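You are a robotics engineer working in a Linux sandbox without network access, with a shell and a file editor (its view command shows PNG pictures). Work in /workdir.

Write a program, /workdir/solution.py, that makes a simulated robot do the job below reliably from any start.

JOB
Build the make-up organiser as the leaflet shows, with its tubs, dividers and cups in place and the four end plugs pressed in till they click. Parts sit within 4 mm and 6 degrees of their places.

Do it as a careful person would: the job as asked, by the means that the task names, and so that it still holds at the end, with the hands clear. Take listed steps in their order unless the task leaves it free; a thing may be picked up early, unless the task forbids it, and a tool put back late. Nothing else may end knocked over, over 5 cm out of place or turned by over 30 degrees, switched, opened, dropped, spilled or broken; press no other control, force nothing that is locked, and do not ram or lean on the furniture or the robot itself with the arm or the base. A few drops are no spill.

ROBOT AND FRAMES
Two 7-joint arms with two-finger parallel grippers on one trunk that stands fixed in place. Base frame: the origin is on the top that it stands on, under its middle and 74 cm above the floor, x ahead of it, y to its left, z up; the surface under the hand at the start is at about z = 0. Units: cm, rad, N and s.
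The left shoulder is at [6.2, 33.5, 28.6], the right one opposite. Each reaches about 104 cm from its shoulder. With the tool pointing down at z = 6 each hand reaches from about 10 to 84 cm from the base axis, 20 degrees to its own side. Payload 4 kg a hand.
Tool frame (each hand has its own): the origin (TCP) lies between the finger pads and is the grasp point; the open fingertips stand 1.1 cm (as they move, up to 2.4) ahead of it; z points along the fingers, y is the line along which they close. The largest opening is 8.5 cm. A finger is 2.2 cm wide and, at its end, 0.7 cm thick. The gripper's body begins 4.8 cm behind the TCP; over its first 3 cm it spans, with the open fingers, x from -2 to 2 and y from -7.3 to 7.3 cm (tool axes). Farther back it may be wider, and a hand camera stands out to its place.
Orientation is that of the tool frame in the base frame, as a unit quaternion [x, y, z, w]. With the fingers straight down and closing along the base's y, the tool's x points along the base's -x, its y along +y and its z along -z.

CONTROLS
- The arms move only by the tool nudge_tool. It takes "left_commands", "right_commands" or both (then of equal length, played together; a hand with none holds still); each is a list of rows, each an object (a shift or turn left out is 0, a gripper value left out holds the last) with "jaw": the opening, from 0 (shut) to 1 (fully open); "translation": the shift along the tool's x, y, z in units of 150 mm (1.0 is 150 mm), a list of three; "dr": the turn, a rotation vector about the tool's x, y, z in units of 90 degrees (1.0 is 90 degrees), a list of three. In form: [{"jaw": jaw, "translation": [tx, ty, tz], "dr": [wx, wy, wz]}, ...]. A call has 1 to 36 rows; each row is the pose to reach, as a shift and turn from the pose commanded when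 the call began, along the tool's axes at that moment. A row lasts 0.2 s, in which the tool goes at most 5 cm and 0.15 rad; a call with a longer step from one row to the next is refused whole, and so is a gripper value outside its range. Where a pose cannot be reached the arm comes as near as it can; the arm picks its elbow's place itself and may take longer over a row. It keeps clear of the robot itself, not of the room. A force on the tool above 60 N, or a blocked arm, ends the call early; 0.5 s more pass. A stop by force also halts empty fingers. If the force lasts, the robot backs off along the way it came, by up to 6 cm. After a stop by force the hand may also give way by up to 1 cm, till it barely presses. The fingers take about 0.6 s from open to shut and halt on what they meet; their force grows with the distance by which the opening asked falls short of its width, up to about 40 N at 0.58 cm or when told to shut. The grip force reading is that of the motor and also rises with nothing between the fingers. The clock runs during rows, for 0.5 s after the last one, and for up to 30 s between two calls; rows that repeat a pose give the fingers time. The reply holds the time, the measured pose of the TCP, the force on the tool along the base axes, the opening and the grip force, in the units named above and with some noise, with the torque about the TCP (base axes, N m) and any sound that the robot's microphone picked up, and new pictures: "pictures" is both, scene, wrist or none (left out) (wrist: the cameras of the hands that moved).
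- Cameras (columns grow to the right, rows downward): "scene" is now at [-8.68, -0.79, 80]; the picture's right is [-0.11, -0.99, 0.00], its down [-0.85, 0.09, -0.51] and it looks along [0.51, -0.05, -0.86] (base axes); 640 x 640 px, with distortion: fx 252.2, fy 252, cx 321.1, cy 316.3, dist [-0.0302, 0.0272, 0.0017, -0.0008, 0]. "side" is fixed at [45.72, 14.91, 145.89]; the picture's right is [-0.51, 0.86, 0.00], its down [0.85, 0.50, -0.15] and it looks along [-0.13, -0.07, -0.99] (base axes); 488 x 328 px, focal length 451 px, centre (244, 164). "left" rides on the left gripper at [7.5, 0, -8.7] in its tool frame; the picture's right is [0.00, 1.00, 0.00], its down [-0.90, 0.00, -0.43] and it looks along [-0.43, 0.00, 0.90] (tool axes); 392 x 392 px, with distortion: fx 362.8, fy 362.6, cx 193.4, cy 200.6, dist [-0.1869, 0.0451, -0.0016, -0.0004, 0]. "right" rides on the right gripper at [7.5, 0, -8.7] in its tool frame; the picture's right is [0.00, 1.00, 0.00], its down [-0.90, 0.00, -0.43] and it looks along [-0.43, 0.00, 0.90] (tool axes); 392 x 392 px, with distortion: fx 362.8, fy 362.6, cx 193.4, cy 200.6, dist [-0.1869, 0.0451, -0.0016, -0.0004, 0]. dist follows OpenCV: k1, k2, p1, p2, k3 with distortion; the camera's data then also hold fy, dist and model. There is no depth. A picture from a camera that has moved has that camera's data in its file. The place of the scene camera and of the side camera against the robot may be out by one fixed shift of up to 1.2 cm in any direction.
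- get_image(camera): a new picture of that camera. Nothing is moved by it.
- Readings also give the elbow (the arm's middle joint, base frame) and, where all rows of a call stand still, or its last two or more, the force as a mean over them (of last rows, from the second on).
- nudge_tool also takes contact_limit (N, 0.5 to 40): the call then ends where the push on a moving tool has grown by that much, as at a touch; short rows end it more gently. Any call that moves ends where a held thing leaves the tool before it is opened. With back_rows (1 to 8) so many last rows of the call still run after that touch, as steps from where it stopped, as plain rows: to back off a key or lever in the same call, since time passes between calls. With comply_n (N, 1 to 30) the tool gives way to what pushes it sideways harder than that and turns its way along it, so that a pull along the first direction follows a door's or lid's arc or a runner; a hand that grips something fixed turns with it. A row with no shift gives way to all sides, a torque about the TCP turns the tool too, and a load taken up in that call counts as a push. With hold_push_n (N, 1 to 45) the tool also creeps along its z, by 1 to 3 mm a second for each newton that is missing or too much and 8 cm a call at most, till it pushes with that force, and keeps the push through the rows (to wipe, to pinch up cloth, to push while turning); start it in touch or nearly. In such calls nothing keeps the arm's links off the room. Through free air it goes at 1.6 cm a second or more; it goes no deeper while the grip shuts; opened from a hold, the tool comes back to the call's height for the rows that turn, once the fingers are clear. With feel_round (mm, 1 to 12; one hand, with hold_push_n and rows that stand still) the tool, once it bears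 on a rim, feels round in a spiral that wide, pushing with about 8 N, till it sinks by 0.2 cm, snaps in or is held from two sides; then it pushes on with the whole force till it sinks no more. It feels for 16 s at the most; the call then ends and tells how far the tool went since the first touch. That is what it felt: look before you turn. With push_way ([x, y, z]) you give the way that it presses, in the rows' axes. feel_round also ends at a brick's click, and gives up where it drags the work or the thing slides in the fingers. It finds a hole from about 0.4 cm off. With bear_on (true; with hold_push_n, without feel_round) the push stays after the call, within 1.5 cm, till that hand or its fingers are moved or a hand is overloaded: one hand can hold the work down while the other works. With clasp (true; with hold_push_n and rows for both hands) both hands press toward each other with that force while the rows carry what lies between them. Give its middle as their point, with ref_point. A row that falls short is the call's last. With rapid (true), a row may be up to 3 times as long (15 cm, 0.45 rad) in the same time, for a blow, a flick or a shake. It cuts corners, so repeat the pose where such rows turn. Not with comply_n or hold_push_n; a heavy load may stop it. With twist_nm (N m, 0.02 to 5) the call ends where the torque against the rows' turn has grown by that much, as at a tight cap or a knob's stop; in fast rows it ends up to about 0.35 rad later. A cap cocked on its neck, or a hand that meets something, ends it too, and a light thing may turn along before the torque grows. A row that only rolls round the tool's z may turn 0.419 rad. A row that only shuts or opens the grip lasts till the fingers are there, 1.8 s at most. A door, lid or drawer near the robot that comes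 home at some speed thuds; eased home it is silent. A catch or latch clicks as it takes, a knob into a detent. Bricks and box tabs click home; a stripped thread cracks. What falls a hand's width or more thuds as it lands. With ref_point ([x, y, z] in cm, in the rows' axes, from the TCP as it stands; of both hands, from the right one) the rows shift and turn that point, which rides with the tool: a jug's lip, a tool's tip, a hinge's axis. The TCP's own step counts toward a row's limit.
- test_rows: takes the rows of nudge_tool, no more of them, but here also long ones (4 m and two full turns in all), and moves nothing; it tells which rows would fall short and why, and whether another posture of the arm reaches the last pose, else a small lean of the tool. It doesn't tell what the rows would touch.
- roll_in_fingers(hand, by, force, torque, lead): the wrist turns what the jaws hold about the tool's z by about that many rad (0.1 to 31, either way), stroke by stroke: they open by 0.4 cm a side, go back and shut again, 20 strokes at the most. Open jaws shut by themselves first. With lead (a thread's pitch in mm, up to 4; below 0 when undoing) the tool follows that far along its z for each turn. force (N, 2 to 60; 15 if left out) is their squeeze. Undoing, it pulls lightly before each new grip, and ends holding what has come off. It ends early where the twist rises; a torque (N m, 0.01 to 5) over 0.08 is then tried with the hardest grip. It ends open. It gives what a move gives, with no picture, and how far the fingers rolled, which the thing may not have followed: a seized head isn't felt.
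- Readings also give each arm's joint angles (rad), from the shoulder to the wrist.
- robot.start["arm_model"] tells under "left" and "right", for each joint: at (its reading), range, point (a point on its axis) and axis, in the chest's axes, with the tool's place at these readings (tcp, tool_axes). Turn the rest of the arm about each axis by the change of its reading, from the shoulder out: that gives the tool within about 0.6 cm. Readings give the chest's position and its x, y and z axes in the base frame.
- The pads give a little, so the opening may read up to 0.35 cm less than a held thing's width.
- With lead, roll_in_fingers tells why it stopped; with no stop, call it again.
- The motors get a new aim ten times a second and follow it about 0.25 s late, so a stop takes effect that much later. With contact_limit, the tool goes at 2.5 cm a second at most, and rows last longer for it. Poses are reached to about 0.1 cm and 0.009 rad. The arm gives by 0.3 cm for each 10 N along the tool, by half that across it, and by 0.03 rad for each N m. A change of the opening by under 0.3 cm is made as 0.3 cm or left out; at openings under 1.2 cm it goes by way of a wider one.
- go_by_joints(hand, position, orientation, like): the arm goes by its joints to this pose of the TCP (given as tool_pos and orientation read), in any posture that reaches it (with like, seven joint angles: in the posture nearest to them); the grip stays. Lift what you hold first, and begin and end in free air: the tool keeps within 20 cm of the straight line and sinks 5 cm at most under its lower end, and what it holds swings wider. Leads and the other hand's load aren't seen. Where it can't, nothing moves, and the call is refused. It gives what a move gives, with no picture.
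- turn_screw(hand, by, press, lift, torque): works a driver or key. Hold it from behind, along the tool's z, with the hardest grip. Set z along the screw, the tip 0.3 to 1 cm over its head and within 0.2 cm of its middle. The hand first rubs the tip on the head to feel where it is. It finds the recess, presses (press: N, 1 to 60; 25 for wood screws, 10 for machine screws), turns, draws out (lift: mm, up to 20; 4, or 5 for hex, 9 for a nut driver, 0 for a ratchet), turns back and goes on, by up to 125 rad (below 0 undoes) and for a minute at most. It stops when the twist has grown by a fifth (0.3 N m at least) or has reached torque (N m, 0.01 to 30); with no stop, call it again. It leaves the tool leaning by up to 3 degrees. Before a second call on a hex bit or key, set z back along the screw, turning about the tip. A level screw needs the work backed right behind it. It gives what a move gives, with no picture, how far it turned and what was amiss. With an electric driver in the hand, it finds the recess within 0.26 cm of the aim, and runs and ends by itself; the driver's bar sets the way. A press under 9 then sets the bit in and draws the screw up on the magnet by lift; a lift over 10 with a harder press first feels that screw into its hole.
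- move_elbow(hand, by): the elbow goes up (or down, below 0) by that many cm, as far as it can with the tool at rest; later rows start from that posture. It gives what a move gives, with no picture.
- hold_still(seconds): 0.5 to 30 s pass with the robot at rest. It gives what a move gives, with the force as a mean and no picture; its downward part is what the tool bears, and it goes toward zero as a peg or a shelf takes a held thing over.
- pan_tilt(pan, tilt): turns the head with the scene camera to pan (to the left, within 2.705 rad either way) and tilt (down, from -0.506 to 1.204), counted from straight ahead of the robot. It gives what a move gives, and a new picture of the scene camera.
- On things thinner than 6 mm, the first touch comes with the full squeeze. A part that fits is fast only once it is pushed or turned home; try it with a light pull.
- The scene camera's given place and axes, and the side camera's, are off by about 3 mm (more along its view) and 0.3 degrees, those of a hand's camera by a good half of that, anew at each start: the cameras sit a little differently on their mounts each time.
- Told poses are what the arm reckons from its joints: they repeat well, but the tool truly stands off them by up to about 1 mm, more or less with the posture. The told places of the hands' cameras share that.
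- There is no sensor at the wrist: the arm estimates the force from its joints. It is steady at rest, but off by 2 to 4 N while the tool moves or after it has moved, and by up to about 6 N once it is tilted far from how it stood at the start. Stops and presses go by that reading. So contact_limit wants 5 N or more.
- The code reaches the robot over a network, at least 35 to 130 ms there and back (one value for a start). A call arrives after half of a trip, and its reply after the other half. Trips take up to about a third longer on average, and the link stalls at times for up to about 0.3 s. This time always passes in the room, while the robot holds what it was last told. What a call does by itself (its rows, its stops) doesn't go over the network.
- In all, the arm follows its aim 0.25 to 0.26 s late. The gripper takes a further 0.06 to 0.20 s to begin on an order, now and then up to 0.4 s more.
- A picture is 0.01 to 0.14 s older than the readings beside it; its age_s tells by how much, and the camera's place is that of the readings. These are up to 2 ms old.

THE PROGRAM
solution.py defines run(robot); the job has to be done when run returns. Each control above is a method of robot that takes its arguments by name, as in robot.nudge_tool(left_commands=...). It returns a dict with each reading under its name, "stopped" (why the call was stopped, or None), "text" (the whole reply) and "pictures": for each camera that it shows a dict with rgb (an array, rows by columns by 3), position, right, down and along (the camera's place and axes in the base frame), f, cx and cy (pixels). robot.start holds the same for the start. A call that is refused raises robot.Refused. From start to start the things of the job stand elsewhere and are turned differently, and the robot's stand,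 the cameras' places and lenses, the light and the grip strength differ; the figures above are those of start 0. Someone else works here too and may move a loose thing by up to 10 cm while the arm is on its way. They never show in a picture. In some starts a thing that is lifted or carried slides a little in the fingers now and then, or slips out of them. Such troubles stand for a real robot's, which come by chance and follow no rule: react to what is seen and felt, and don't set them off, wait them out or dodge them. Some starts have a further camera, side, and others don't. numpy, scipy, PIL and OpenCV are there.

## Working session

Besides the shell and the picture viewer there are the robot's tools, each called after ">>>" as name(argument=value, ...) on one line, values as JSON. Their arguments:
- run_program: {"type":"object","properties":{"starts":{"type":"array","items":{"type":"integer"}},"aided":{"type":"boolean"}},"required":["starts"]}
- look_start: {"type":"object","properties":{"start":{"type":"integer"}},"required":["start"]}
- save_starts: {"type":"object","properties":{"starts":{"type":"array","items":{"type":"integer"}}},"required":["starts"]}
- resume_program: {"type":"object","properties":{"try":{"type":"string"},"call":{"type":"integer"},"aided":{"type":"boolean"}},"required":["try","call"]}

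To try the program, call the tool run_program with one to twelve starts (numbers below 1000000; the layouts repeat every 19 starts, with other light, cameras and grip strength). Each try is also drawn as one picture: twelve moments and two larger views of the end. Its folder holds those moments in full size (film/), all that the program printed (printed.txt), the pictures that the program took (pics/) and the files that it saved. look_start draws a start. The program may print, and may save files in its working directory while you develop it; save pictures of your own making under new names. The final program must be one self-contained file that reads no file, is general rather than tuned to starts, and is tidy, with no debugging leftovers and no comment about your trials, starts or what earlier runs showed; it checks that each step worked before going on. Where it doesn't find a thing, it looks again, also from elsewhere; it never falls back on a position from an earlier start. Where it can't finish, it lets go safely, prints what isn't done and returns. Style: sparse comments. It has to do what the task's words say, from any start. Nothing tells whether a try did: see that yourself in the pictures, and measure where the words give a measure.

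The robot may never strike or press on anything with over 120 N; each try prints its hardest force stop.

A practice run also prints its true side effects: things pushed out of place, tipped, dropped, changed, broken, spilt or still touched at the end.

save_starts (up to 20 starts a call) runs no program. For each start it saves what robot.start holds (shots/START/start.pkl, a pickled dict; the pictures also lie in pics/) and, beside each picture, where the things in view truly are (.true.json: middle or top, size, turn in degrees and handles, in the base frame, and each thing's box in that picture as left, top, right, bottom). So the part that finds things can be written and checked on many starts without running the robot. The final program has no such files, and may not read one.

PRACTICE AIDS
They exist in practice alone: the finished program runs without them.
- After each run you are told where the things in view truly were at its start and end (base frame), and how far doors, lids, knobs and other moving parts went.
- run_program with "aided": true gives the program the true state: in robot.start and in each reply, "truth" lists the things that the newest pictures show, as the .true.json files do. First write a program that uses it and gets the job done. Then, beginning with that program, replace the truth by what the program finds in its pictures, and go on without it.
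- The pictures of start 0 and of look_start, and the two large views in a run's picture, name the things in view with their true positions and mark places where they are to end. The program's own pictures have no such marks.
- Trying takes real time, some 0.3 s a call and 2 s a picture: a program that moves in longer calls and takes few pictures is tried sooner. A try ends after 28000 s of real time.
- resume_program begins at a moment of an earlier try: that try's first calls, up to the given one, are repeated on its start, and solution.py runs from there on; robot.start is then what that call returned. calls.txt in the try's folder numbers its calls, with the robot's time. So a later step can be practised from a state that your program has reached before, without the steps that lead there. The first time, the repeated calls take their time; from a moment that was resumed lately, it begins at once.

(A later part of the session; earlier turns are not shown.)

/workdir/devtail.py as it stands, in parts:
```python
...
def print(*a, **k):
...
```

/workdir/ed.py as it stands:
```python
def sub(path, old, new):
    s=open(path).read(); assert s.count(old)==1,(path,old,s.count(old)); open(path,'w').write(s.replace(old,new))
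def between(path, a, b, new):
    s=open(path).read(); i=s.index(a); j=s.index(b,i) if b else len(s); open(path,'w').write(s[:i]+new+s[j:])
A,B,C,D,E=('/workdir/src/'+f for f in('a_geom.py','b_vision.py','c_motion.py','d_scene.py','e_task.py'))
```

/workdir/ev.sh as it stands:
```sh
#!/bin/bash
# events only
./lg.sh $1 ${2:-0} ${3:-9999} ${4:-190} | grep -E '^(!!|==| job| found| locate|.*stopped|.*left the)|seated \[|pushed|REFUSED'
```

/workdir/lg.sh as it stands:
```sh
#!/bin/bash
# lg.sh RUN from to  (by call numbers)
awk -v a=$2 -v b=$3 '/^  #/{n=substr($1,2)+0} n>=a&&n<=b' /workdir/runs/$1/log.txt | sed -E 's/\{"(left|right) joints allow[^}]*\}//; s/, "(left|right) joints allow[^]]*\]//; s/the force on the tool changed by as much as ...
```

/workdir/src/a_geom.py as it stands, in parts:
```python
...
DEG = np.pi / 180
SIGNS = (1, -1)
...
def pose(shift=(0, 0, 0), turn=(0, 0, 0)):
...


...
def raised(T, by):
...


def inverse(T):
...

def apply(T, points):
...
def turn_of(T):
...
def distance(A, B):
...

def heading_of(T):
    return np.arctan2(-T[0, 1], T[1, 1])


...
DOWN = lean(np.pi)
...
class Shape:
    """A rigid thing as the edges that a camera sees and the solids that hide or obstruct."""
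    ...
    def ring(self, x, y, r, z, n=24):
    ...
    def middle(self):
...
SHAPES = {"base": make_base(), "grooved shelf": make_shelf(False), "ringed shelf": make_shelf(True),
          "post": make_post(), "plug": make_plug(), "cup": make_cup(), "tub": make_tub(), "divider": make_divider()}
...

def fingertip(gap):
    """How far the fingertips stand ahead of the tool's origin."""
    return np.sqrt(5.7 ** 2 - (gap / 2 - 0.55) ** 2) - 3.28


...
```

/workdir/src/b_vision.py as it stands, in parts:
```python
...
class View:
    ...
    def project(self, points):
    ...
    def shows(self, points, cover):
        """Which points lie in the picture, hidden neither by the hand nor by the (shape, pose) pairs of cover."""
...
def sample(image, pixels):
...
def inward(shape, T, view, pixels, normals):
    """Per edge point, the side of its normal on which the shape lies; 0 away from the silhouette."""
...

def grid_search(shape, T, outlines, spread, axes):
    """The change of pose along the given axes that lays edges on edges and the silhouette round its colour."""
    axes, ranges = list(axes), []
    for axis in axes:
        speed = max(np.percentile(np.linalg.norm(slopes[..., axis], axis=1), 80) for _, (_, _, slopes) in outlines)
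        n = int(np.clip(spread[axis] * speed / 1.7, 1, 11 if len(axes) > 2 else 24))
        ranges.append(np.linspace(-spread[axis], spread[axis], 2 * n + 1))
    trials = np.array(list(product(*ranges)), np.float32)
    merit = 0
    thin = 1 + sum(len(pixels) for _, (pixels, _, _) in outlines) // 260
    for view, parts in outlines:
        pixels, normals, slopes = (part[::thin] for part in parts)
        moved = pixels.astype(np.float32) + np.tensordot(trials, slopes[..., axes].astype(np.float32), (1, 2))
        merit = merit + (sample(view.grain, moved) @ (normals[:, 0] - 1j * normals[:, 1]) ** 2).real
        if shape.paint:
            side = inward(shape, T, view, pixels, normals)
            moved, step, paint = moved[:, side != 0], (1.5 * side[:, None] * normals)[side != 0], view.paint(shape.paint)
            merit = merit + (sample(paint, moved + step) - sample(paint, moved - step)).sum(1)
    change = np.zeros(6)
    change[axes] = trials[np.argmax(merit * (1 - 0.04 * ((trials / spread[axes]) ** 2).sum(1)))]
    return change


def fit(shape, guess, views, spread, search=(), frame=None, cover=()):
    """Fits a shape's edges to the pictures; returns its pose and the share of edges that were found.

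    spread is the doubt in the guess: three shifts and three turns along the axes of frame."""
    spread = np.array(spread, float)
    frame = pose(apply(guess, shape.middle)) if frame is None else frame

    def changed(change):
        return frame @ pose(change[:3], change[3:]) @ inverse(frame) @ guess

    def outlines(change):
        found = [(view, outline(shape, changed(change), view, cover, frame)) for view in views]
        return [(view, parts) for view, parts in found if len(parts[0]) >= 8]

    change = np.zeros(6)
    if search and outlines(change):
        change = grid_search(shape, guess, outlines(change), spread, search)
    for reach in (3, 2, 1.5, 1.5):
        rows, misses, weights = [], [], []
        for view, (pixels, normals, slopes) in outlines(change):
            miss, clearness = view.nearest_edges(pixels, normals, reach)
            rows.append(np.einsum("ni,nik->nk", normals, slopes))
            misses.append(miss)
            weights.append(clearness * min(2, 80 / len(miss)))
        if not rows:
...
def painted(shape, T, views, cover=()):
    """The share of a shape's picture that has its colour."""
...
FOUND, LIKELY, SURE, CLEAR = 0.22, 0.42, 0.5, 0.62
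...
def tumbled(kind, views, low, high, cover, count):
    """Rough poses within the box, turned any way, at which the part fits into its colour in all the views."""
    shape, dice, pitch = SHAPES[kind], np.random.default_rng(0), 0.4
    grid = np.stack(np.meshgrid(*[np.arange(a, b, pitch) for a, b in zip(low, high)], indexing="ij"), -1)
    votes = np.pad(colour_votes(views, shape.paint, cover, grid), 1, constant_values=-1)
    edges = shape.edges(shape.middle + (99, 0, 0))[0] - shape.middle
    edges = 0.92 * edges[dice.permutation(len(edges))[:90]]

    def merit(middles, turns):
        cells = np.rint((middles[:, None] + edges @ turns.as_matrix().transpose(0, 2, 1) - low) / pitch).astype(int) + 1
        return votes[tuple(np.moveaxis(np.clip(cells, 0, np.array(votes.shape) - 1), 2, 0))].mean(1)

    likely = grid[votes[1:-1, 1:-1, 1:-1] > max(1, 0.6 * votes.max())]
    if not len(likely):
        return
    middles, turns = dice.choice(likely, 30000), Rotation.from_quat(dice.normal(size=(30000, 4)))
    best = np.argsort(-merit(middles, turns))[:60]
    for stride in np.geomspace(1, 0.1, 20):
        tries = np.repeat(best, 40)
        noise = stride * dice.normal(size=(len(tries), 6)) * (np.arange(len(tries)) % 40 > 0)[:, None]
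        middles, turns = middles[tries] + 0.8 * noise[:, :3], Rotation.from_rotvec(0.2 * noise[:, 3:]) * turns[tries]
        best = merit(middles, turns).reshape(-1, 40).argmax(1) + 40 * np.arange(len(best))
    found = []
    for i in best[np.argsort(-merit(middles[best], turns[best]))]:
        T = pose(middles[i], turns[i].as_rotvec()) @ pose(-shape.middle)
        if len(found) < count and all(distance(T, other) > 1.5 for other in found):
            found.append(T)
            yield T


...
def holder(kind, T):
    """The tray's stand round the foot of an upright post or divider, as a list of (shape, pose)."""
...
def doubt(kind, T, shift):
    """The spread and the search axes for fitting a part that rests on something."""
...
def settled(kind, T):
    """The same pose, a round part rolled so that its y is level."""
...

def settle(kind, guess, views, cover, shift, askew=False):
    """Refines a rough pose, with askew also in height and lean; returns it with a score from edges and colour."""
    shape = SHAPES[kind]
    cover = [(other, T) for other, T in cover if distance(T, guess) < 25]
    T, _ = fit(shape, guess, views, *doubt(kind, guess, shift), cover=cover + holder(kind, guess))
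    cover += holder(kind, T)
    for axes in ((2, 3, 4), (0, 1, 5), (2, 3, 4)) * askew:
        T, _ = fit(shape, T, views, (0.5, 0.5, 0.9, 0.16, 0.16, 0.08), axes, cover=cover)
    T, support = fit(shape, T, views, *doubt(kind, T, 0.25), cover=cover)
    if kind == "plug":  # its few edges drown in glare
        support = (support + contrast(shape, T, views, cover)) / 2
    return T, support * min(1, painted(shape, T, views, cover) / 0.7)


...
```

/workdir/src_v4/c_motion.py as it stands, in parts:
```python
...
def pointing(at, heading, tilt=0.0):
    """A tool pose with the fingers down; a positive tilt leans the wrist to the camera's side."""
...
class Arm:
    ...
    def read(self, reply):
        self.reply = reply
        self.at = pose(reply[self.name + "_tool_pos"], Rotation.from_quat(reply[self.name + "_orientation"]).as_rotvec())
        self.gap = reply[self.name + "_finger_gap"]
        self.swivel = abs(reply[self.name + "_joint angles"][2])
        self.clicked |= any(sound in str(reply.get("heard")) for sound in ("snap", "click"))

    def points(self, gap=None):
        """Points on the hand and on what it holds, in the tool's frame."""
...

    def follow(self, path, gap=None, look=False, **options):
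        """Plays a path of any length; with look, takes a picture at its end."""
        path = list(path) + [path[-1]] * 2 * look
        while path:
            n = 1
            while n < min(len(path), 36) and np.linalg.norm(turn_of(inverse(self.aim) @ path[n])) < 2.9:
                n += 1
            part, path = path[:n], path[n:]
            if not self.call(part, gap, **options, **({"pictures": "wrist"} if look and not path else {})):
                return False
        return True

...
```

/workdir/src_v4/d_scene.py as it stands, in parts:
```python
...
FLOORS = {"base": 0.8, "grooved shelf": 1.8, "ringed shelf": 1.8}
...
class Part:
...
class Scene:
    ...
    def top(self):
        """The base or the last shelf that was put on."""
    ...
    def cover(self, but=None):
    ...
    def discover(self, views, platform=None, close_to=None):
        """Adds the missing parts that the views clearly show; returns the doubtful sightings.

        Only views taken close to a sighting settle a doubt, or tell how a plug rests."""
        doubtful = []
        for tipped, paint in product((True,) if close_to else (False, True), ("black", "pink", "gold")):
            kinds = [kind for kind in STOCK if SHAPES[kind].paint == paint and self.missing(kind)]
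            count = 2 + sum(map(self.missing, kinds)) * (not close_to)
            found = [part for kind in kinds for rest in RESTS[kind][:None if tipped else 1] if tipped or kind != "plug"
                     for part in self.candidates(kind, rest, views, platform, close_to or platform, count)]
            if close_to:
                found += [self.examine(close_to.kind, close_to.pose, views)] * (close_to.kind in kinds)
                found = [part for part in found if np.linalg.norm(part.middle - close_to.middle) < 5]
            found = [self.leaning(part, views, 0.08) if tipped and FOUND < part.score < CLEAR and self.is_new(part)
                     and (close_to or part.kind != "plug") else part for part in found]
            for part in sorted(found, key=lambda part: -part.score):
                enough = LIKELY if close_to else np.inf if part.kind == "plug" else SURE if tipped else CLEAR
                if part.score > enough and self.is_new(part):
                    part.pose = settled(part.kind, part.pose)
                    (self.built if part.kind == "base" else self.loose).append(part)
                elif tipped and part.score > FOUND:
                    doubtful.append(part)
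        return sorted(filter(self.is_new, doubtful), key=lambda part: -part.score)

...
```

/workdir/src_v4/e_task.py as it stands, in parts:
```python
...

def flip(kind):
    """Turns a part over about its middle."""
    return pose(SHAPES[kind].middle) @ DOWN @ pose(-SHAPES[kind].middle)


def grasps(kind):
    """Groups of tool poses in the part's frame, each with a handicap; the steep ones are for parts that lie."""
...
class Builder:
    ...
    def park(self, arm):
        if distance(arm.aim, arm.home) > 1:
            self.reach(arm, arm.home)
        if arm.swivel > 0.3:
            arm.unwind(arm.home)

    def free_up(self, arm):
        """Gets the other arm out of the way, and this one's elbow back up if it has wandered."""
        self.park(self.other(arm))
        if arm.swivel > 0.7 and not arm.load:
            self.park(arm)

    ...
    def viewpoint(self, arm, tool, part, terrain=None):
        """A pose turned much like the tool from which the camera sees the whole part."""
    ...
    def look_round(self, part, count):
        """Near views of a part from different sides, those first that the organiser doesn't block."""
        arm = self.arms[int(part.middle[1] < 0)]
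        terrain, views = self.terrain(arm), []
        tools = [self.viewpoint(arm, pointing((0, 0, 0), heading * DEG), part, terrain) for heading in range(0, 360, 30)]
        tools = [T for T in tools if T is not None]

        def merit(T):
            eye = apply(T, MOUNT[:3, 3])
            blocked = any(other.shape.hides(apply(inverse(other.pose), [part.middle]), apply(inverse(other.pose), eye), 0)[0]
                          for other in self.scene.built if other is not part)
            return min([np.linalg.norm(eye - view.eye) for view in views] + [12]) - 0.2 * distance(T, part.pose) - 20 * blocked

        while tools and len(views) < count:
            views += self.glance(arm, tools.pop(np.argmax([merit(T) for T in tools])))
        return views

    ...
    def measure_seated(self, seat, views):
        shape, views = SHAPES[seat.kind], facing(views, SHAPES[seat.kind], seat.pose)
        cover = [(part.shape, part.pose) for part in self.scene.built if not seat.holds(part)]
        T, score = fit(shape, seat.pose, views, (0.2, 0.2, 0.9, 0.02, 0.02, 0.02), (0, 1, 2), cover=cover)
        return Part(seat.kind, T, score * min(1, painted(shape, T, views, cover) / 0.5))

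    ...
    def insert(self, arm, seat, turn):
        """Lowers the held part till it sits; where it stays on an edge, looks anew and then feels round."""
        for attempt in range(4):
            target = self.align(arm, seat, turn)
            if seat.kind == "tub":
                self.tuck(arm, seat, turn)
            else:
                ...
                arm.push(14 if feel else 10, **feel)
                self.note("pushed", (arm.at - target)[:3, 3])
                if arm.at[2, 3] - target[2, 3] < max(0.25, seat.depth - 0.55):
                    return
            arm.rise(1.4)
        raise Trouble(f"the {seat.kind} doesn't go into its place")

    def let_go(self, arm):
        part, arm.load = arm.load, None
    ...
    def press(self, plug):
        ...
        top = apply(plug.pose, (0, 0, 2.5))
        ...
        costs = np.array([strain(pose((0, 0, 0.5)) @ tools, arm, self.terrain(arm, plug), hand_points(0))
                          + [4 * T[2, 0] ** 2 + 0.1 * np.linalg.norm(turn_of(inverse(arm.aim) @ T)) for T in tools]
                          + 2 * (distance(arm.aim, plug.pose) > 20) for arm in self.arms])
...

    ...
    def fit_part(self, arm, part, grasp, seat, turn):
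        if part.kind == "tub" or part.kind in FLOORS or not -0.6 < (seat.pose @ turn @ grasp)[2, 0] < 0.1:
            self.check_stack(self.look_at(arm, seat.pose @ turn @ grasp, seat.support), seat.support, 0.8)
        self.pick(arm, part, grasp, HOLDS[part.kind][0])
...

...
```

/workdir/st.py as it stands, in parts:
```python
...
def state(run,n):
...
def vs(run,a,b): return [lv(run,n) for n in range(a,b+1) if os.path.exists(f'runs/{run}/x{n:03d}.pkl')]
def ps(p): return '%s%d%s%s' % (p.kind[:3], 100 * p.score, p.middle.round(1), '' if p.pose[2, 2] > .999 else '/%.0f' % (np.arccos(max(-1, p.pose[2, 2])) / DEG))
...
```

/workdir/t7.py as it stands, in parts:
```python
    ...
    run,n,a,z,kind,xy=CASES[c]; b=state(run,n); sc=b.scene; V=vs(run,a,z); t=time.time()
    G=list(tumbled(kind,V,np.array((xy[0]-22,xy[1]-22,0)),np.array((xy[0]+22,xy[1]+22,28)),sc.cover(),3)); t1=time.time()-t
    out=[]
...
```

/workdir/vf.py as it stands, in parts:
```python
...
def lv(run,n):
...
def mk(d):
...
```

```bash
cd /workdir && rm -rf src_v5 && cp -r src src_v5 && python - <<'E'
from ed import *
sub(A,'''def heading_of(T):''','''def angle_between(A, B):
    return np.linalg.norm(turn_of(inverse(A) @ B))


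def heading_of(T):''')
sub(C,'''        self.swivel = abs(reply[self.name + "_joint angles"][2])
''','''        self.swivel = reply[self.name + "_joint angles"][2]
''')
sub(C,'''            while n < min(len(path), 36) and np.linalg.norm(turn_of(inverse(self.aim) @ path[n])) < 2.9:
                n += 1
            part, path = path[:n], path[n:]
''','''            while n < min(len(path), 36) and angle_between(self.aim, path[n]) < 1.3:
                n += 1
            part, path = path[:n], path[n:]
            if len(path) > 4 or distance(self.aim, part[-1]) > 10:
                self.keep_elbow_in()
''')
sub(C,'''    def follow(self, path''','''    def keep_elbow_in(self):
        """As the hand turns, the elbow tends to swing outward, where a wall may stand."""
        if self.swivel < -0.25 and abs(self.reply[self.name + "_elbow"][1]) > 40:
            self.read(self.robot.move_elbow(hand=self.name, by=20))

    def follow(self, path''')
sub(E,'if arm.swivel > 0.3:','if abs(arm.swivel) > 0.3:')
sub(E,'if arm.swivel > 0.7 and','if abs(arm.swivel) > 0.7 and')
sub(E,'0.1 * np.linalg.norm(turn_of(inverse(arm.aim) @ T))','0.1 * angle_between(arm.aim, T)')
sub(E,'''        if part.kind == "tub" or part.kind in FLOORS or not -0.6 < (seat.pose @ turn @ grasp)[2, 0] < 0.1:
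''','''        hides_seat = part.kind == "tub" or part.kind in FLOORS or not -0.6 < (seat.pose @ turn @ grasp)[2, 0] < 0.1
        if hides_seat and distance(part.pose, seat.pose) > 10:
''')
sub(E,'''                self.note("pushed", (arm.at - target)[:3, 3])
                if arm.at[2, 3] - target[2, 3] < max(0.25, seat.depth - 0.55):
                    return
''','''                self.note("pushed", (arm.at - target)[:3, 3])
                short = arm.at[2, 3] - target[2, 3]
                if short < max(0.25, seat.depth - 0.55):
                    return
            if 0.25 < short - seat.depth < 1:  # higher than any edge: it has slid down in the fingers
                arm.grip = inverse(arm.at) @ raised(arm.at @ arm.grip, seat.depth - short)
''')
sub(E,'''        T, score = fit(shape, seat.pose, views, (0.2, 0.2, 0.9, 0.02, 0.02, 0.02), (0, 1, 2), cover=cover)
''','''        guesses = [seat.pose] + [seat.pose @ flip("cup")] * (seat.kind == "cup")
        fits = [fit(shape, T, views, (0.2, 0.2, 0.9, 0.02, 0.02, 0.02), (0, 1, 2), cover=cover) for T in guesses]
        T, score = max(fits, key=lambda found: found[1])
''')
sub(D,'''enough = LIKELY if close_to else np.inf if part.kind == "plug" else SURE if tipped else CLEAR''','''enough = LIKELY if close_to else np.inf if tipped else CLEAR''')
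sub(D,'''Only views taken close to a sighting settle a doubt, or tell how a plug rests.''','''Only views taken close to a sighting settle a doubt, or tell how a plug or a fallen part rests.''')
E
cat > t9.py <<'E'
from st import *
for run in sorted(glob.glob('runs/019_start*')):
    run=run[5:]; F=fits(run)
    for i,(vn,sh,g,T,cov) in enumerate(F):
        if sh.get('paint')=='pink' and len(sh['tubes'])==2 and abs(g[2,3]-18.6)<.1 and not(len(vn)==1 and lv(run,vn[0]).gap<6):
            V=[lv(run,n) for n in vn]; c=[(mk(c),U) for c,U in cov]
            print(run,vn,np.array([fit(SHAPES['cup'],G,V,(0.2, 0.2, 0.9, 0.02, 0.02, 0.02), (0, 1, 2), cover=c)[1] for G in(g,g@flip('cup'))]))
E
python t9.py
```

```text
019_start19 [332, 333] [0.37 0.35]
019_start19 [333, 332] [0.61 0.72]
019_start19 [347] [0.87 0.8 ]
019_start19 [360] [0.88 0.82]
019_start24 [378] [0.83 0.84]
019_start24 [391] [0.87 0.79]
019_start25 [372] [0.84 0.86]
019_start25 [394, 386, 385, 393] [0.18 0.24]
019_start25 [404, 398, 397, 401] [0.27 0.25]
019_start25 [431, 424, 423, 430] [0.3  0.23]
019_start25 [453] [0.68 0.88]
019_start28 [358] [0.88 0.83]
019_start28 [371] [0.84 0.9 ]
019_start29 [513, 514] [0.56 0.53]
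019_start29 [514, 513] [0.42 0.47]
019_start29 [544] [0.86 0.9 ]
019_start29 [583, 582] [0.36 0.35]
019_start29 [606] [0.49 0.93]
019_start29 [612, 613, 610, 606] [0.45 0.81]
019_start29 [619, 618] [0.48 0.88]
019_start29 [630, 633, 631, 632] [0.57 0.87]
019_start29 [664] [0.9  0.87]
019_start36 [420] [0.82 0.89]
019_start36 [437] [0.82 0.85]
```

```bash
cd /workdir && python vf.py 019_start25 v453 v372 && cp v/o.png v/o1.png && python vf.py 019_start29 v606 v664 && python -c "
import cv2,numpy as np
a=np.vstack([cv2.imread('v/o1.png'),cv2.imread('v/o.png')]);cv2.imwrite('v/o.png',cv2.resize(a,None,fx=.55,fy=.55,interpolation=cv2.INTER_AREA))"; ./ev.sh 019_start25 372 460
```

```text
 seated [.08 .01 .07] .84
== cup after call 372
 job left cup70[37.1 24.1 3.5] tilt 15 in part 15 open 6.3 pick
 locate [.09 .05 .02] [37.22 24.14 .49] .77
 locate [. . .01] [37.22 24.14 .5 ] .74
!! CHAOS dropped cup at [34.55 7.02 32.6 ]
!! Trouble: the part slipped out of the fingers.
== recover after call 380
 found v382-395 on None: DOUBT MISSING ['cup']
 found v397-404 on ringed shelf: cup51[39.1 11.5 22.7]/101 DOUBT MISSING []
== cup after call 404
 job left cup51[39.1 11.5 22.7]/101 tilt -43 in part 60 open 6.3 pick
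 locate [-.08 .01 . ] [41.9 12.03 23.32] .63
 locate [.01 -. -.01] [41.91 12.03 23.3 ] .61
!! Trouble: the cup sits askew in the fingers.
== recover after call 413
 found v420-432 on None: DOUBT MISSING []
== cup after call 432
 job right cup51[35.5 -24.5 3. ]/90 tilt -21 in part 75 open 6.3 pick
 locate [-.02 -.02 -.01] [33.43 -26.69 2.99] .61
 locate [-. -.02 -.03] [33.43 -26.71 2.95] .59
 pushed [-.01 . .55]
 pushed [.02 .07 .51]
 pushed [.11 .25 .53]
 pushed [. .01 .01]
 seated [-.05 . -.09] .68
== recover after call 453
!! The organiser is built.
!! calls 455 real 2040 s
```

View /workdir/v/o.png

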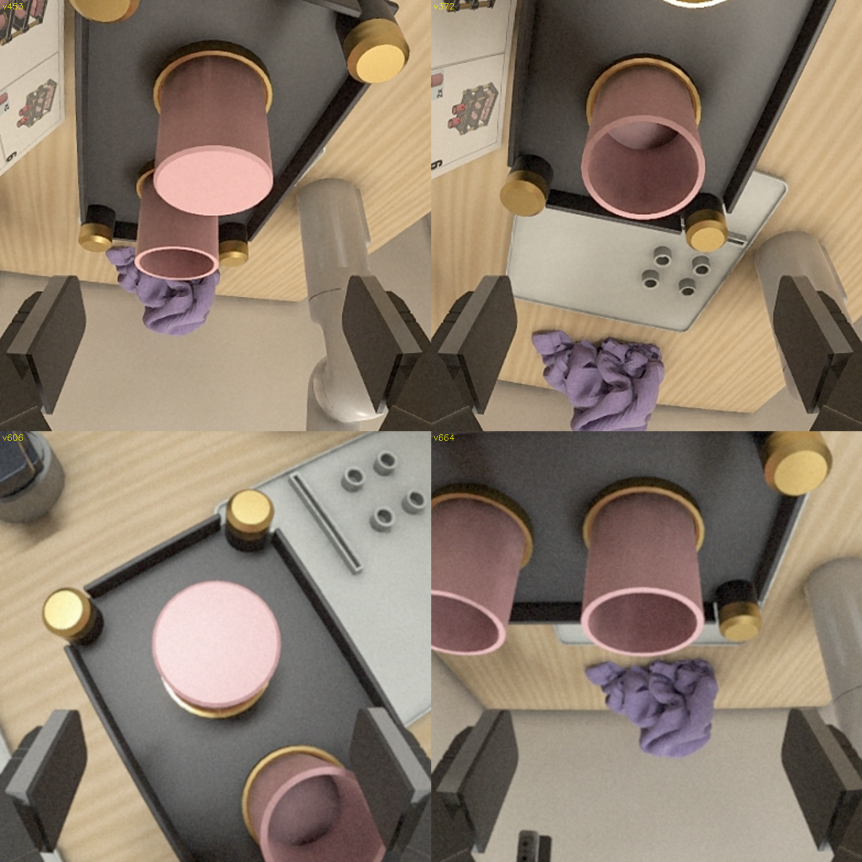

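```bash
cd /workdir && grep -n "cup" runs/019_*/log.txt | grep -E "/[0-9]+ |CHAOS" | cut -c1-170; cat > t9.py <<'E'
from st import *
def stats(T,V,cov=()):
    a=np.arange(24)*np.pi/12; out=[]
    for v in V:
        for z,end in((6,1),(0,-1)):
            d=v.eye-apply(T,(0,0,z)); sq=end*T[:3,2]@d/np.linalg.norm(d)
            if sq<.25: continue
            P=lambda r:apply(T,np.c_[r*np.cos(a),r*np.sin(a),0*a+z])
            ok=v.shows(P(2.3),cov)
            if ok.mean()<.7: continue
            L=np.log(cv2.GaussianBlur(v.rgb.mean(2),None,.8)+4); I=lambda r:sample(L,v.project(P(r)))[ok]
            ins=np.r_[I(.7),I(1.4),I(1.9)]
            out.append('v%d e%d sq%.1f rim%.2f mad%.2f'%(v.n,end,sq,np.median(I(2.37)-I(1.7)),np.ptp(np.percentile(ins,[20,80]))))
    return out
for run in sorted(glob.glob('runs/019_start*')):
    run=run[5:]; L=open(f'runs/{run}/log.txt').read()
    for m in re.finditer(r'== cup after call (\d+)',L):
        n=int(m[1]); b=state(run,n); prev=[int(x) for x in re.findall(r'found v(\d+)',L[:m.start()])]
        for p in b.scene.loose:
            if p.kind=='cup' and p.pose[2,2]<.9:
                V=vs(run,n-24,n+4); print(run,n,ps(p)); print('    ',' | '.join(stats(p.pose,V,b.scene.cover(p))))
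        if run in('019_start24','019_start28') :
            for p in b.scene.loose:
                if p.kind=='cup': print(run,'upright',' | '.join(stats(p.pose,vs(run,0,45),b.scene.cover(p))[:3]))
    F=fits(run)
    for i,(vn,sh,g,T,cov) in enumerate(F):
        if sh.get('paint')=='pink' and len(sh['tubes'])==2 and abs(g[2,3]-18.6)<.1 and len(vn)==1 and lv(run,vn[0]).gap>6: print(run,'seated',stats(T,[lv(run,vn[0])]))
E
python t9.py
```

```text
runs/019_start19/log.txt:554:!! CHAOS dropped cup at [ 42.39 -16.23  29.45]
runs/019_start19/log.txt:575:   found v322-334 on None: cup55[ 37.6 -39.2   3. ]/90 DOUBT  MISSING []
runs/019_start19/log.txt:604:   job right cup55[ 37.6 -39.2   3. ]/90 tilt 33 in part -60 open 6.3 pick
runs/019_start25/log.txt:649:!! CHAOS dropped cup at [34.55  7.02 32.6 ]
runs/019_start25/log.txt:680:   found v397-404 on ringed shelf: cup51[39.1 11.5 22.7]/101 DOUBT  MISSING []
runs/019_start25/log.txt:684:   job left cup51[39.1 11.5 22.7]/101 tilt -43 in part 60 open 6.3 pick
runs/019_start25/log.txt:726:   job right cup51[ 35.5 -24.5   3. ]/90 tilt -21 in part 75 open 6.3 pick
runs/019_start29/log.txt:808:!! CHAOS dropped cup at [ 39.29 -12.85  18.19]
runs/019_start29/log.txt:828:   found v510-522 on None: cup63[ 40.8 -25.5   3. ]/90 DOUBT  MISSING []
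runs/019_start29/log.txt:871:   job right cup63[ 40.8 -25.5   3. ]/90 tilt -21 in part 75 open 6.3 pick
runs/019_start29/log.txt:951:   job right cup63[ 37.2 -37.6   3. ]/90 tilt 47 in part -45 open 6.3 pick
runs/019_start29/log.txt:1010:   found v630-633 on ringed shelf: cup86[31.7  7.  21.5]/180 DOUBT  MISSING []
runs/019_start29/log.txt:1012:   job left cup86[31.7  7.  21.5]/180 tilt 60 in part -120 open 6.3 pick
runs/019_start29/log.txt:1032:   found v645-648 on None: cup68[ 39.3 -25.6   3. ]/90 DOUBT  MISSING []
runs/019_start29/log.txt:1036:   job right cup68[ 39.3 -25.6   3. ]/90 tilt -33 in part 60 open 6.3 pick
019_start19 334 cup55[ 37.6 -39.2   3. ]/90
     
019_start19 347 cup55[ 37.6 -39.2   3. ]/90
     v349 e-1 sq0.4 rim0.09 mad0.15 | v350 e1 sq0.5 rim0.40 mad0.33 | v351 e1 sq0.7 rim0.77 mad0.46
019_start19 seated ['v347 e1 sq1.0 rim0.81 mad0.63']
019_start19 seated ['v360 e1 sq1.0 rim0.77 mad0.33']
019_start24 upright v8 e1 sq0.9 rim0.84 mad0.47 | v9 e1 sq1.0 rim0.49 mad0.38 | v10 e1 sq0.9 rim0.70 mad0.39
019_start24 upright v16 e1 sq1.0 rim0.77 mad0.65 | v17 e1 sq1.0 rim0.57 mad0.09 | v18 e1 sq0.9 rim0.67 mad0.22
019_start24 upright v16 e1 sq1.0 rim0.77 mad0.65 | v17 e1 sq1.0 rim0.57 mad0.09 | v18 e1 sq0.9 rim0.67 mad0.22
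019_start24 seated ['v378 e1 sq0.8 rim1.14 mad0.27']
019_start24 seated ['v391 e1 sq1.0 rim0.93 mad0.65']
019_start25 404 cup51[39.1 11.5 22.7]/101
     
019_start25 432 cup51[ 35.5 -24.5   3. ]/90
     v427 e-1 sq0.3 rim0.57 mad0.34 | v430 e1 sq0.3 rim0.09 mad0.12
019_start25 seated ['v372 e1 sq0.8 rim1.12 mad0.30']
019_start25 seated ['v453 e1 sq0.6 rim-0.06 mad0.02']
019_start28 upright v7 e1 sq0.9 rim0.79 mad0.29 | v8 e1 sq0.9 rim0.89 mad0.36 | v9 e1 sq1.0 rim0.68 mad0.88
019_start28 upright v16 e1 sq1.0 rim0.92 mad0.67 | v17 e1 sq1.0 rim0.57 mad0.25 | v18 e1 sq0.9 rim0.49 mad0.21
019_start28 upright v7 e1 sq0.9 rim0.79 mad0.29 | v8 e1 sq0.9 rim0.89 mad0.36 | v9 e1 sq1.0 rim0.68 mad0.88
019_start28 seated ['v358 e1 sq1.0 rim0.94 mad0.57']
019_start28 seated ['v371 e1 sq0.8 rim0.73 mad0.40']
019_start29 522 cup63[ 40.8 -25.5   3. ]/90
     v502 e1 sq0.4 rim0.01 mad0.10 | v503 e1 sq0.5 rim0.00 mad0.16 | v517 e-1 sq0.4 rim0.56 mad0.33
019_start29 544 cup63[ 40.8 -25.5   3. ]/90
     
019_start29 591 cup63[ 37.2 -37.6   3. ]/90
     v588 e1 sq0.3 rim0.07 mad0.11 | v595 e1 sq0.7 rim0.11 mad0.12
019_start29 633 cup86[31.7  7.  21.5]/180
     v610 e-1 sq1.0 rim0.04 mad0.04 | v612 e-1 sq1.0 rim-0.01 mad0.28 | v613 e-1 sq1.0 rim-0.16 mad0.32 | v618 e-1 sq0.9 rim-0.19 mad0.03 | v619 e-1 sq1.0 rim-0.07 mad0.16 | v630 e-1 sq1.0 rim0.01 mad0.24 | v631 e-1 sq0.9 rim-0.11 mad0.08 | v632 e-1 sq0.9 rim-0.12 mad0.01 | v633 e-1 sq0.9 rim-0.05 mad0.27 | v635 e-1 sq0.6 rim-0.05 mad0.08 | v636 e-1 sq0.4 rim-0.09 mad0.01
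019_start29 648 cup68[ 39.3 -25.6   3. ]/90
     v633 e-1 sq0.3 rim-0.00 mad0.01
019_start29 seated ['v544 e1 sq0.8 rim0.69 mad0.34']
019_start29 seated ['v606 e1 sq1.0 rim-0.26 mad0.04']
019_start29 seated ['v664 e1 sq0.6 rim1.18 mad0.26']
019_start36 seated ['v420 e1 sq0.8 rim0.72 mad0.36']
019_start36 seated ['v437 e1 sq1.0 rim0.63 mad0.29']
```

```bash
cd /workdir && python - <<'E'
from ed import *
sub(E,'''        guesses = [seat.pose] + [seat.pose @ flip("cup")] * (seat.kind == "cup")
        fits = [fit(shape, T, views, (0.2, 0.2, 0.9, 0.02, 0.02, 0.02), (0, 1, 2), cover=cover) for T in guesses]
        T, score = max(fits, key=lambda found: found[1])
        return Part(seat.kind, T, score * min(1, painted(shape, T, views, cover) / 0.5))
''','''        T, score = fit(shape, seat.pose, views, (0.2, 0.2, 0.9, 0.02, 0.02, 0.02), (0, 1, 2), cover=cover)
        score *= min(1, painted(shape, T, views, cover) / 0.5)
        return Part(seat.kind, right_way_round(seat.kind, T, views, cover), score)
''')
sub(E,'''def flip(kind):
    """Turns a part over about its middle."""
    return pose(SHAPES[kind].middle) @ DOWN @ pose(-SHAPES[kind].middle)


''','')
sub(A,'''def fingertip(gap):''','''def flip(kind):
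    """Turns a part over about its middle."""
    return pose(SHAPES[kind].middle) @ DOWN @ pose(-SHAPES[kind].middle)


def fingertip(gap):''')
sub(B,'''def settle(kind, guess''','''def right_way_round(kind, T, views, cover):
    """A cup's pose with the mouth at the end that is darker inside its rim; a divider's with the higher edge on top."""
    vote = T[2, 2] + 0.1 if kind == "divider" else 0
    for view, end in product(views if kind == "cup" else [], SIGNS):
        rings = Shape()
        for r in (2.37, 1.7):
            rings.ring(0, 0, r, 3 + 3 * end)
        rim, inside = np.split(apply(T, rings.points), 2)
        ray, seen = view.eye - rim.mean(0), view.shows(rim, cover)
        if end * T[:3, 2] @ ray > 0.28 * np.linalg.norm(ray) and seen.mean() > 0.7:
            rim, inside = (sample(view.rgb, view.project(points[seen])).sum(1) + 12 for points in (rim, inside))
            vote += end * np.clip(np.median(np.log(rim / inside)) - 0.27, -0.25, 0.25)
    return T @ flip(kind) if vote < 0 else T


def settle(kind, guess''')
sub(D,'''part.pose = settled(part.kind, part.pose)
                    (self''','''part.pose = settled(part.kind, right_way_round(part.kind, part.pose, views, self.cover()))
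                    (self''')
sub(E,'''        tools = [self.viewpoint(arm, pointing((0, 0, 0), heading * DEG), part, terrain) for heading in range(0, 360, 30)]
''','''        tools = [self.viewpoint(arm, pointing((0, 0, 0), heading * DEG, tilt * DEG), part, terrain)
                 for heading in range(0, 360, 30) for tilt in (0, 20)]
''')
sub(B,'''    shape, dice, pitch = SHAPES[kind], np.random.default_rng(0), 0.4
''','''    shape, dice, pitch = SHAPES[kind], np.random.default_rng(0), np.cbrt(np.prod(high - low) / 6e5)
''')
E
sed -i 's/np.array((xy\[0\]-22,xy\[1\]-22,0)),np.array((xy\[0\]+22,xy\[1\]+22,28))/np.array((5,-58,0)),np.array((62,62,26))/' t7.py; python t7.py 23 27 36 25 21 22 26 29 29p 36p
```

```text
23 12 1.3 1.2
    tub0[25.6 26.7  4.8]/111 tub53[25.8 26.9  6.3]/115
    tub0[25.6 26.7  4.8]/69 tub33[26.1 26.9  5.9]/64
    tub0[25.8 28.1  4.7]/103 tub8[26.  27.5  4.2]/118
    tub0[25.8 28.1  4.7]/77 tub6[25.6 27.7  4.1]/78
27 12 1.1 5.0
    gro0[29.   4.7  6. ]/76 gro20[29.6  5.3  5.6]/75
    gro0[29.   4.7  6. ]/104 gro24[28.8  3.9  6.4]/105
    gro0[29.3  5.6  6.3]/101 gro24[29.8  5.8  7.7]/111
    gro0[29.3  5.6  6.3]/79 gro22[29.7  5.6  5.3]/78
    gro0[30.9  3.5 10.3]/106 gro24[30.2  4.2 10.2]/106
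    gro0[30.9  3.5 10.3]/74 gro19[31.1  3.4 11.5]/76
36 12 1.1 1.5
    div0[25.7 31.4  2.2]/145 div66[25.2 31.4  1.9]/132
    div0[25.7 31.4  2.2]/35 div48[25.4 31.8  2.9]/30
    div0[25.8 31.5  2.1]/29 div48[25.5 31.9  2.4]/29
    div0[25.8 31.5  2.1]/151 div42[25.5 32.3  2.6]/149
    div0[25.4 31.1  4.4]/35 div44[25.3 32.2  5.3]/45
    div0[25.4 31.1  4.4]/145 div43[25.6 32.3  5.2]/139
25 12 1.1 2.6
    cup0[39.7 12.3 16.3]/16 cup15[39.6 11.7 16.8]/12
    cup0[39.7 12.3 16.3]/164 cup9[39.5 11.  16.1]/167
    cup0[39.2 12.6 16.9]/92 cup40[39.4 12.  16.1]/94
    cup0[39.2 12.6 16.9]/88 cup30[39.4 12.  16.1]/86
    cup0[39.9 12.  17.6]/79 cup23[39.5 12.3 17.5]/78
    cup0[39.9 12.  17.6]/101 cup44[39.  12.3 17.4]/94
21 12 1.2 4.9
    gro0[27.9 14.1  7.6]/87 gro27[27.9 14.5  5.7]/96
    gro0[27.9 14.1  7.6]/93 gro9[27.1 15.3  7.8]/87
    gro0[27.2 15.6  7.2]/107 gro14[26.1 16.4  6.1]/96
    gro0[27.2 15.6  7.2]/73 gro10[27.4 15.7  8.1]/78
    gro0[27.2 15.   9.1]/107 gro6[27.3 15.6  8.2]/91
    gro0[27.2 15.   9.1]/73 gro13[27.4 15.4  8.4]/73
22 12 1.2 1.9
    div0[28.4 -9.6  1.7]/11 div31[ 28.4 -10.2  -0.9]/20
    div0[28.4 -9.6  1.7]/169 div22[ 28.8 -10.2   1.9]/169
    div0[28.3 -9.6  1.6]/177 div38[ 28.9 -10.8  -0.5]/174
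    div0[28.3 -9.6  1.6]/3 div47[ 28.8 -10.3  -1. ]/16
    div0[27.8 -8.6  1.4]/39 div42[27.9 -8.5  2. ]/49
    div0[27.8 -8.6  1.4]/141 div42[27.9 -8.5  2. ]/132
26 12 1.1 1.6
    div0[31.8 32.   1.6]/12 div48[31.8 31.8 -0.4]/11
    div0[31.8 32.   1.6]/168 div47[31.9 31.5 -0.2]/175
    div0[31.8 33.3  1.2]/120 div77[31.9 33.2  1. ]/106
    div0[31.8 33.3  1.2]/60 div79[31.9 33.2  1. ]/73
    div0[31.8 32.2  1.7]/177 div39[32.  31.3  0.4]/169
    div0[31.8 32.2  1.7]/3 div46[31.7 32.4 -0.2]/38
29 12 1.2 1.0
    cup0[ 41.  -25.3   3.2]/82 cup52[ 40.9 -25.4   3. ]/90
    cup0[ 41.  -25.3   3.2]/98 cup59[ 40.9 -25.4   2.9]/89
    cup0[ 41.  -25.4   2.7]/93 cup59[ 40.9 -25.4   2.9]/89
    cup0[ 41.  -25.4   2.7]/87 cup51[ 40.9 -25.4   3. ]/90
    cup0[ 40.8 -25.7   2.8]/172 cup23[ 40.3 -25.8   1.9]/172
    cup0[ 40.8 -25.7   2.8]/8 cup17[ 40.4 -25.9   1.6]/8
29p 12 1.1 1.7
    pos0[18.7 21.6  3. ]/40 pos28[18.8 21.8  3.3]/41
    pos0[18.7 21.6  3. ]/140 pos29[18.9 21.8  3.2]/139
    pos0[18.7 21.4  2.8]/133 pos32[19.1 21.6  3.4]/128
    pos0[18.7 21.4  2.8]/47 pos32[19.2 21.6  3.2]/53
    pos0[19.3 20.   3.7]/38 pos28[18.9 20.7  2.4]/46
    pos0[19.3 20.   3.7]/142 pos19[19.7 20.5  4.8]/147
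36p 12 1.1 1.3
    pos0[ 46.7 -25.9   2.6]/94 pos0[ 45.9 -25.4   3.2]/101
    pos0[ 46.7 -25.9   2.6]/86 pos0[ 46.  -25.5   2.3]/88
    pos0[ 47.  -26.3   2.5]/89 pos0[ 46.1 -25.6   2.4]/88
    pos0[ 47.  -26.3   2.5]/91 pos0[ 46.1 -25.6   2.4]/91
    pos0[ 50.7 -24.4   3. ]/79 pos0[ 50.8 -23.    3. ]/77
    pos0[ 50.7 -24.4   3. ]/101 pos2[ 50.9 -23.8   3. ]/106
```

```bash
cd /workdir && python - <<'E'
from ed import *
between(B,'def grid_search(','def fit(shape','''def merits(shape, T, outlines, trials, blur=0):
    """How well each trial change of pose lays edges on edges and the silhouette round the shape's colour."""
    def soft(image):
        return cv2.GaussianBlur(image, None, blur) if blur else image

    merit = 0
    thin = 1 + sum(len(pixels) for _, (pixels, _, _) in outlines) // 260
    for view, parts in outlines:
        pixels, normals, slopes = (part[::thin] for part in parts)
        moved = pixels.astype(np.float32) + np.tensordot(trials.astype(np.float32), slopes.astype(np.float32), (1, 2))
        grain = soft(view.grain.real) + 1j * soft(view.grain.imag)
        merit = merit + (sample(grain, moved) @ (normals[:, 0] - 1j * normals[:, 1]) ** 2).real * (1 + 0.3 * blur)
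        if shape.paint:
            side, paint = inward(shape, T, view, pixels, normals), soft(view.paint(shape.paint))
            moved, step = moved[:, side != 0], ((1.5 + blur) * side[:, None] * normals)[side != 0]
            merit = merit + (sample(paint, moved + step) - sample(paint, moved - step)).sum(1)
    return merit


def best_change(shape, T, outlines, spread, axes):
    """The best change of pose along the given axes: on a grid, or for all six by ever finer random trials."""
    if len(axes) == 6:
        dice, best = np.random.default_rng(0), np.zeros((8, 6))
        for stride in np.geomspace(0.7, 0.05, 10):
            trials = np.vstack([best, np.repeat(best, 200, 0) + stride * spread * dice.normal(size=(1600, 6))])
            best = trials[np.argsort(-merits(shape, T, outlines, trials, 6 * stride))[:8]]
        return best[0]
    ranges = [[0]] * 6
    for axis in axes:
        speed = max(np.percentile(np.linalg.norm(slopes[..., axis], axis=1), 80) for _, (_, _, slopes) in outlines)
        n = int(np.clip(spread[axis] * speed / 1.7, 1, 11 if len(axes) > 2 else 24))
        ranges[axis] = np.linspace(-spread[axis], spread[axis], 2 * n + 1)
    trials = np.array(list(product(*ranges)))
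    return trials[np.argmax(merits(shape, T, outlines, trials) * (1 - 0.04 * ((trials / spread) ** 2).sum(1)))]


''')
sub(B,'change = grid_search(shape','change = best_change(shape')
sub(B,'''    T, _ = fit(shape, guess, views, *doubt(kind, guess, shift), cover=cover + holder(kind, guess))
    cover += holder(kind, T)
    for axes in ((2, 3, 4), (0, 1, 5), (2, 3, 4)) * askew:
        T, _ = fit(shape, T, views, (0.5, 0.5, 0.9, 0.16, 0.16, 0.08), axes, cover=cover)
''','''    T = guess
    for spread, axes in [((shift,) * 3 + (0.2,) * 3, range(6))] * 2 if askew else [doubt(kind, T, shift)]:
        T, _ = fit(shape, T, views, spread, axes, cover=cover + holder(kind, T))
    cover += holder(kind, T)
''')
E
python t7.py 23 27 36 25 22 26 29p
```

```text
23 12 1.2 2.1
    tub0[25.6 26.7  4.8]/111 tub75[25.7 27.3  6.9]/108
    tub0[25.6 26.7  4.8]/69 tub67[25.8 27.4  7. ]/69
    tub0[25.8 28.1  4.7]/103 tub28[23.3 26.5  0.9]/110
    tub0[25.8 28.1  4.7]/77 tub6[26.4 27.1  2.1]/88
27 12 1.1 5.6
    gro0[29.   4.7  6. ]/76 gro55[28.8  3.9  6.9]/60
    gro0[29.   4.7  6. ]/104 gro36[29.4  5.   7.6]/120
    gro0[29.3  5.6  6.3]/101 gro38[29.1  4.4  7. ]/113
    gro0[29.3  5.6  6.3]/79 gro55[28.8  3.9  6.8]/60
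    gro0[30.9  3.5 10.3]/106 gro22[33.   2.3 11.3]/106
    gro0[30.9  3.5 10.3]/74 gro30[31.2  3.9 11.7]/79
36 12 0.9 2.4
    div0[25.7 31.4  2.2]/145 div67[25.3 31.4  2. ]/132
    div0[25.7 31.4  2.2]/35 div67[25.3 31.4  2. ]/48
    div0[25.8 31.5  2.1]/29 div67[25.3 31.4  2. ]/48
    div0[25.8 31.5  2.1]/151 div65[25.3 31.3  2. ]/132
    div0[25.4 31.1  4.4]/35 div38[25.  33.2  2.4]/35
    div0[25.4 31.1  4.4]/145 div39[25.2 33.2  2.1]/147
25 12 0.9 2.9
    cup0[39.7 12.3 16.3]/16 cup19[39.5 11.6 19.2]/8
    cup0[39.7 12.3 16.3]/164 cup26[39.5 12.  20.3]/162
    cup0[39.2 12.6 16.9]/92 cup51[39.1 11.4 23.4]/76
    cup0[39.2 12.6 16.9]/88 cup31[39.  11.1 22.6]/105
    cup0[39.9 12.  17.6]/79 cup27[39.7 12.4 18.1]/75
    cup0[39.9 12.  17.6]/101 cup19[39.9 12.5 18. ]/101
22 12 1.1 3.4
    div0[28.4 -9.6  1.7]/11 div68[27.9 -8.8  0.1]/66
    div0[28.4 -9.6  1.7]/169 div76[28.  -8.9  0.5]/94
    div0[28.3 -9.6  1.6]/177 div46[ 29.1 -10.6  -1.1]/174
    div0[28.3 -9.6  1.6]/3 div78[27.9 -8.9  0.7]/81
    div0[27.8 -8.6  1.4]/39 div78[28.  -8.9  0.8]/81
    div0[27.8 -8.6  1.4]/141 div78[28.  -8.9  0.8]/98
26 12 1.1 3.1
    div0[31.8 32.   1.6]/12 div77[31.9 33.2  1.1]/69
    div0[31.8 32.   1.6]/168 div78[31.9 33.2  1. ]/106
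    div0[31.8 33.3  1.2]/120 div77[31.9 33.2  1. ]/106
    div0[31.8 33.3  1.2]/60 div79[31.9 33.2  1. ]/73
    div0[31.8 32.2  1.7]/177 div65[31.9 33.   0.7]/122
    div0[31.8 32.2  1.7]/3 div57[31.8 33.5 -0.2]/52
29p 12 1.1 3.3
    pos0[18.7 21.6  3. ]/40 pos31[18.2 20.5  0.2]/64
    pos0[18.7 21.6  3. ]/140 pos32[18.3 20.9  0.6]/100
    pos0[18.7 21.4  2.8]/133 pos46[18.5 20.7  1.4]/92
    pos0[18.7 21.4  2.8]/47 pos45[18.5 20.7  1.5]/88
    pos0[19.3 20.   3.7]/38 pos46[18.5 20.7  1.4]/88
    pos0[19.3 20.   3.7]/142 pos44[18.5 20.7  1.5]/93
```

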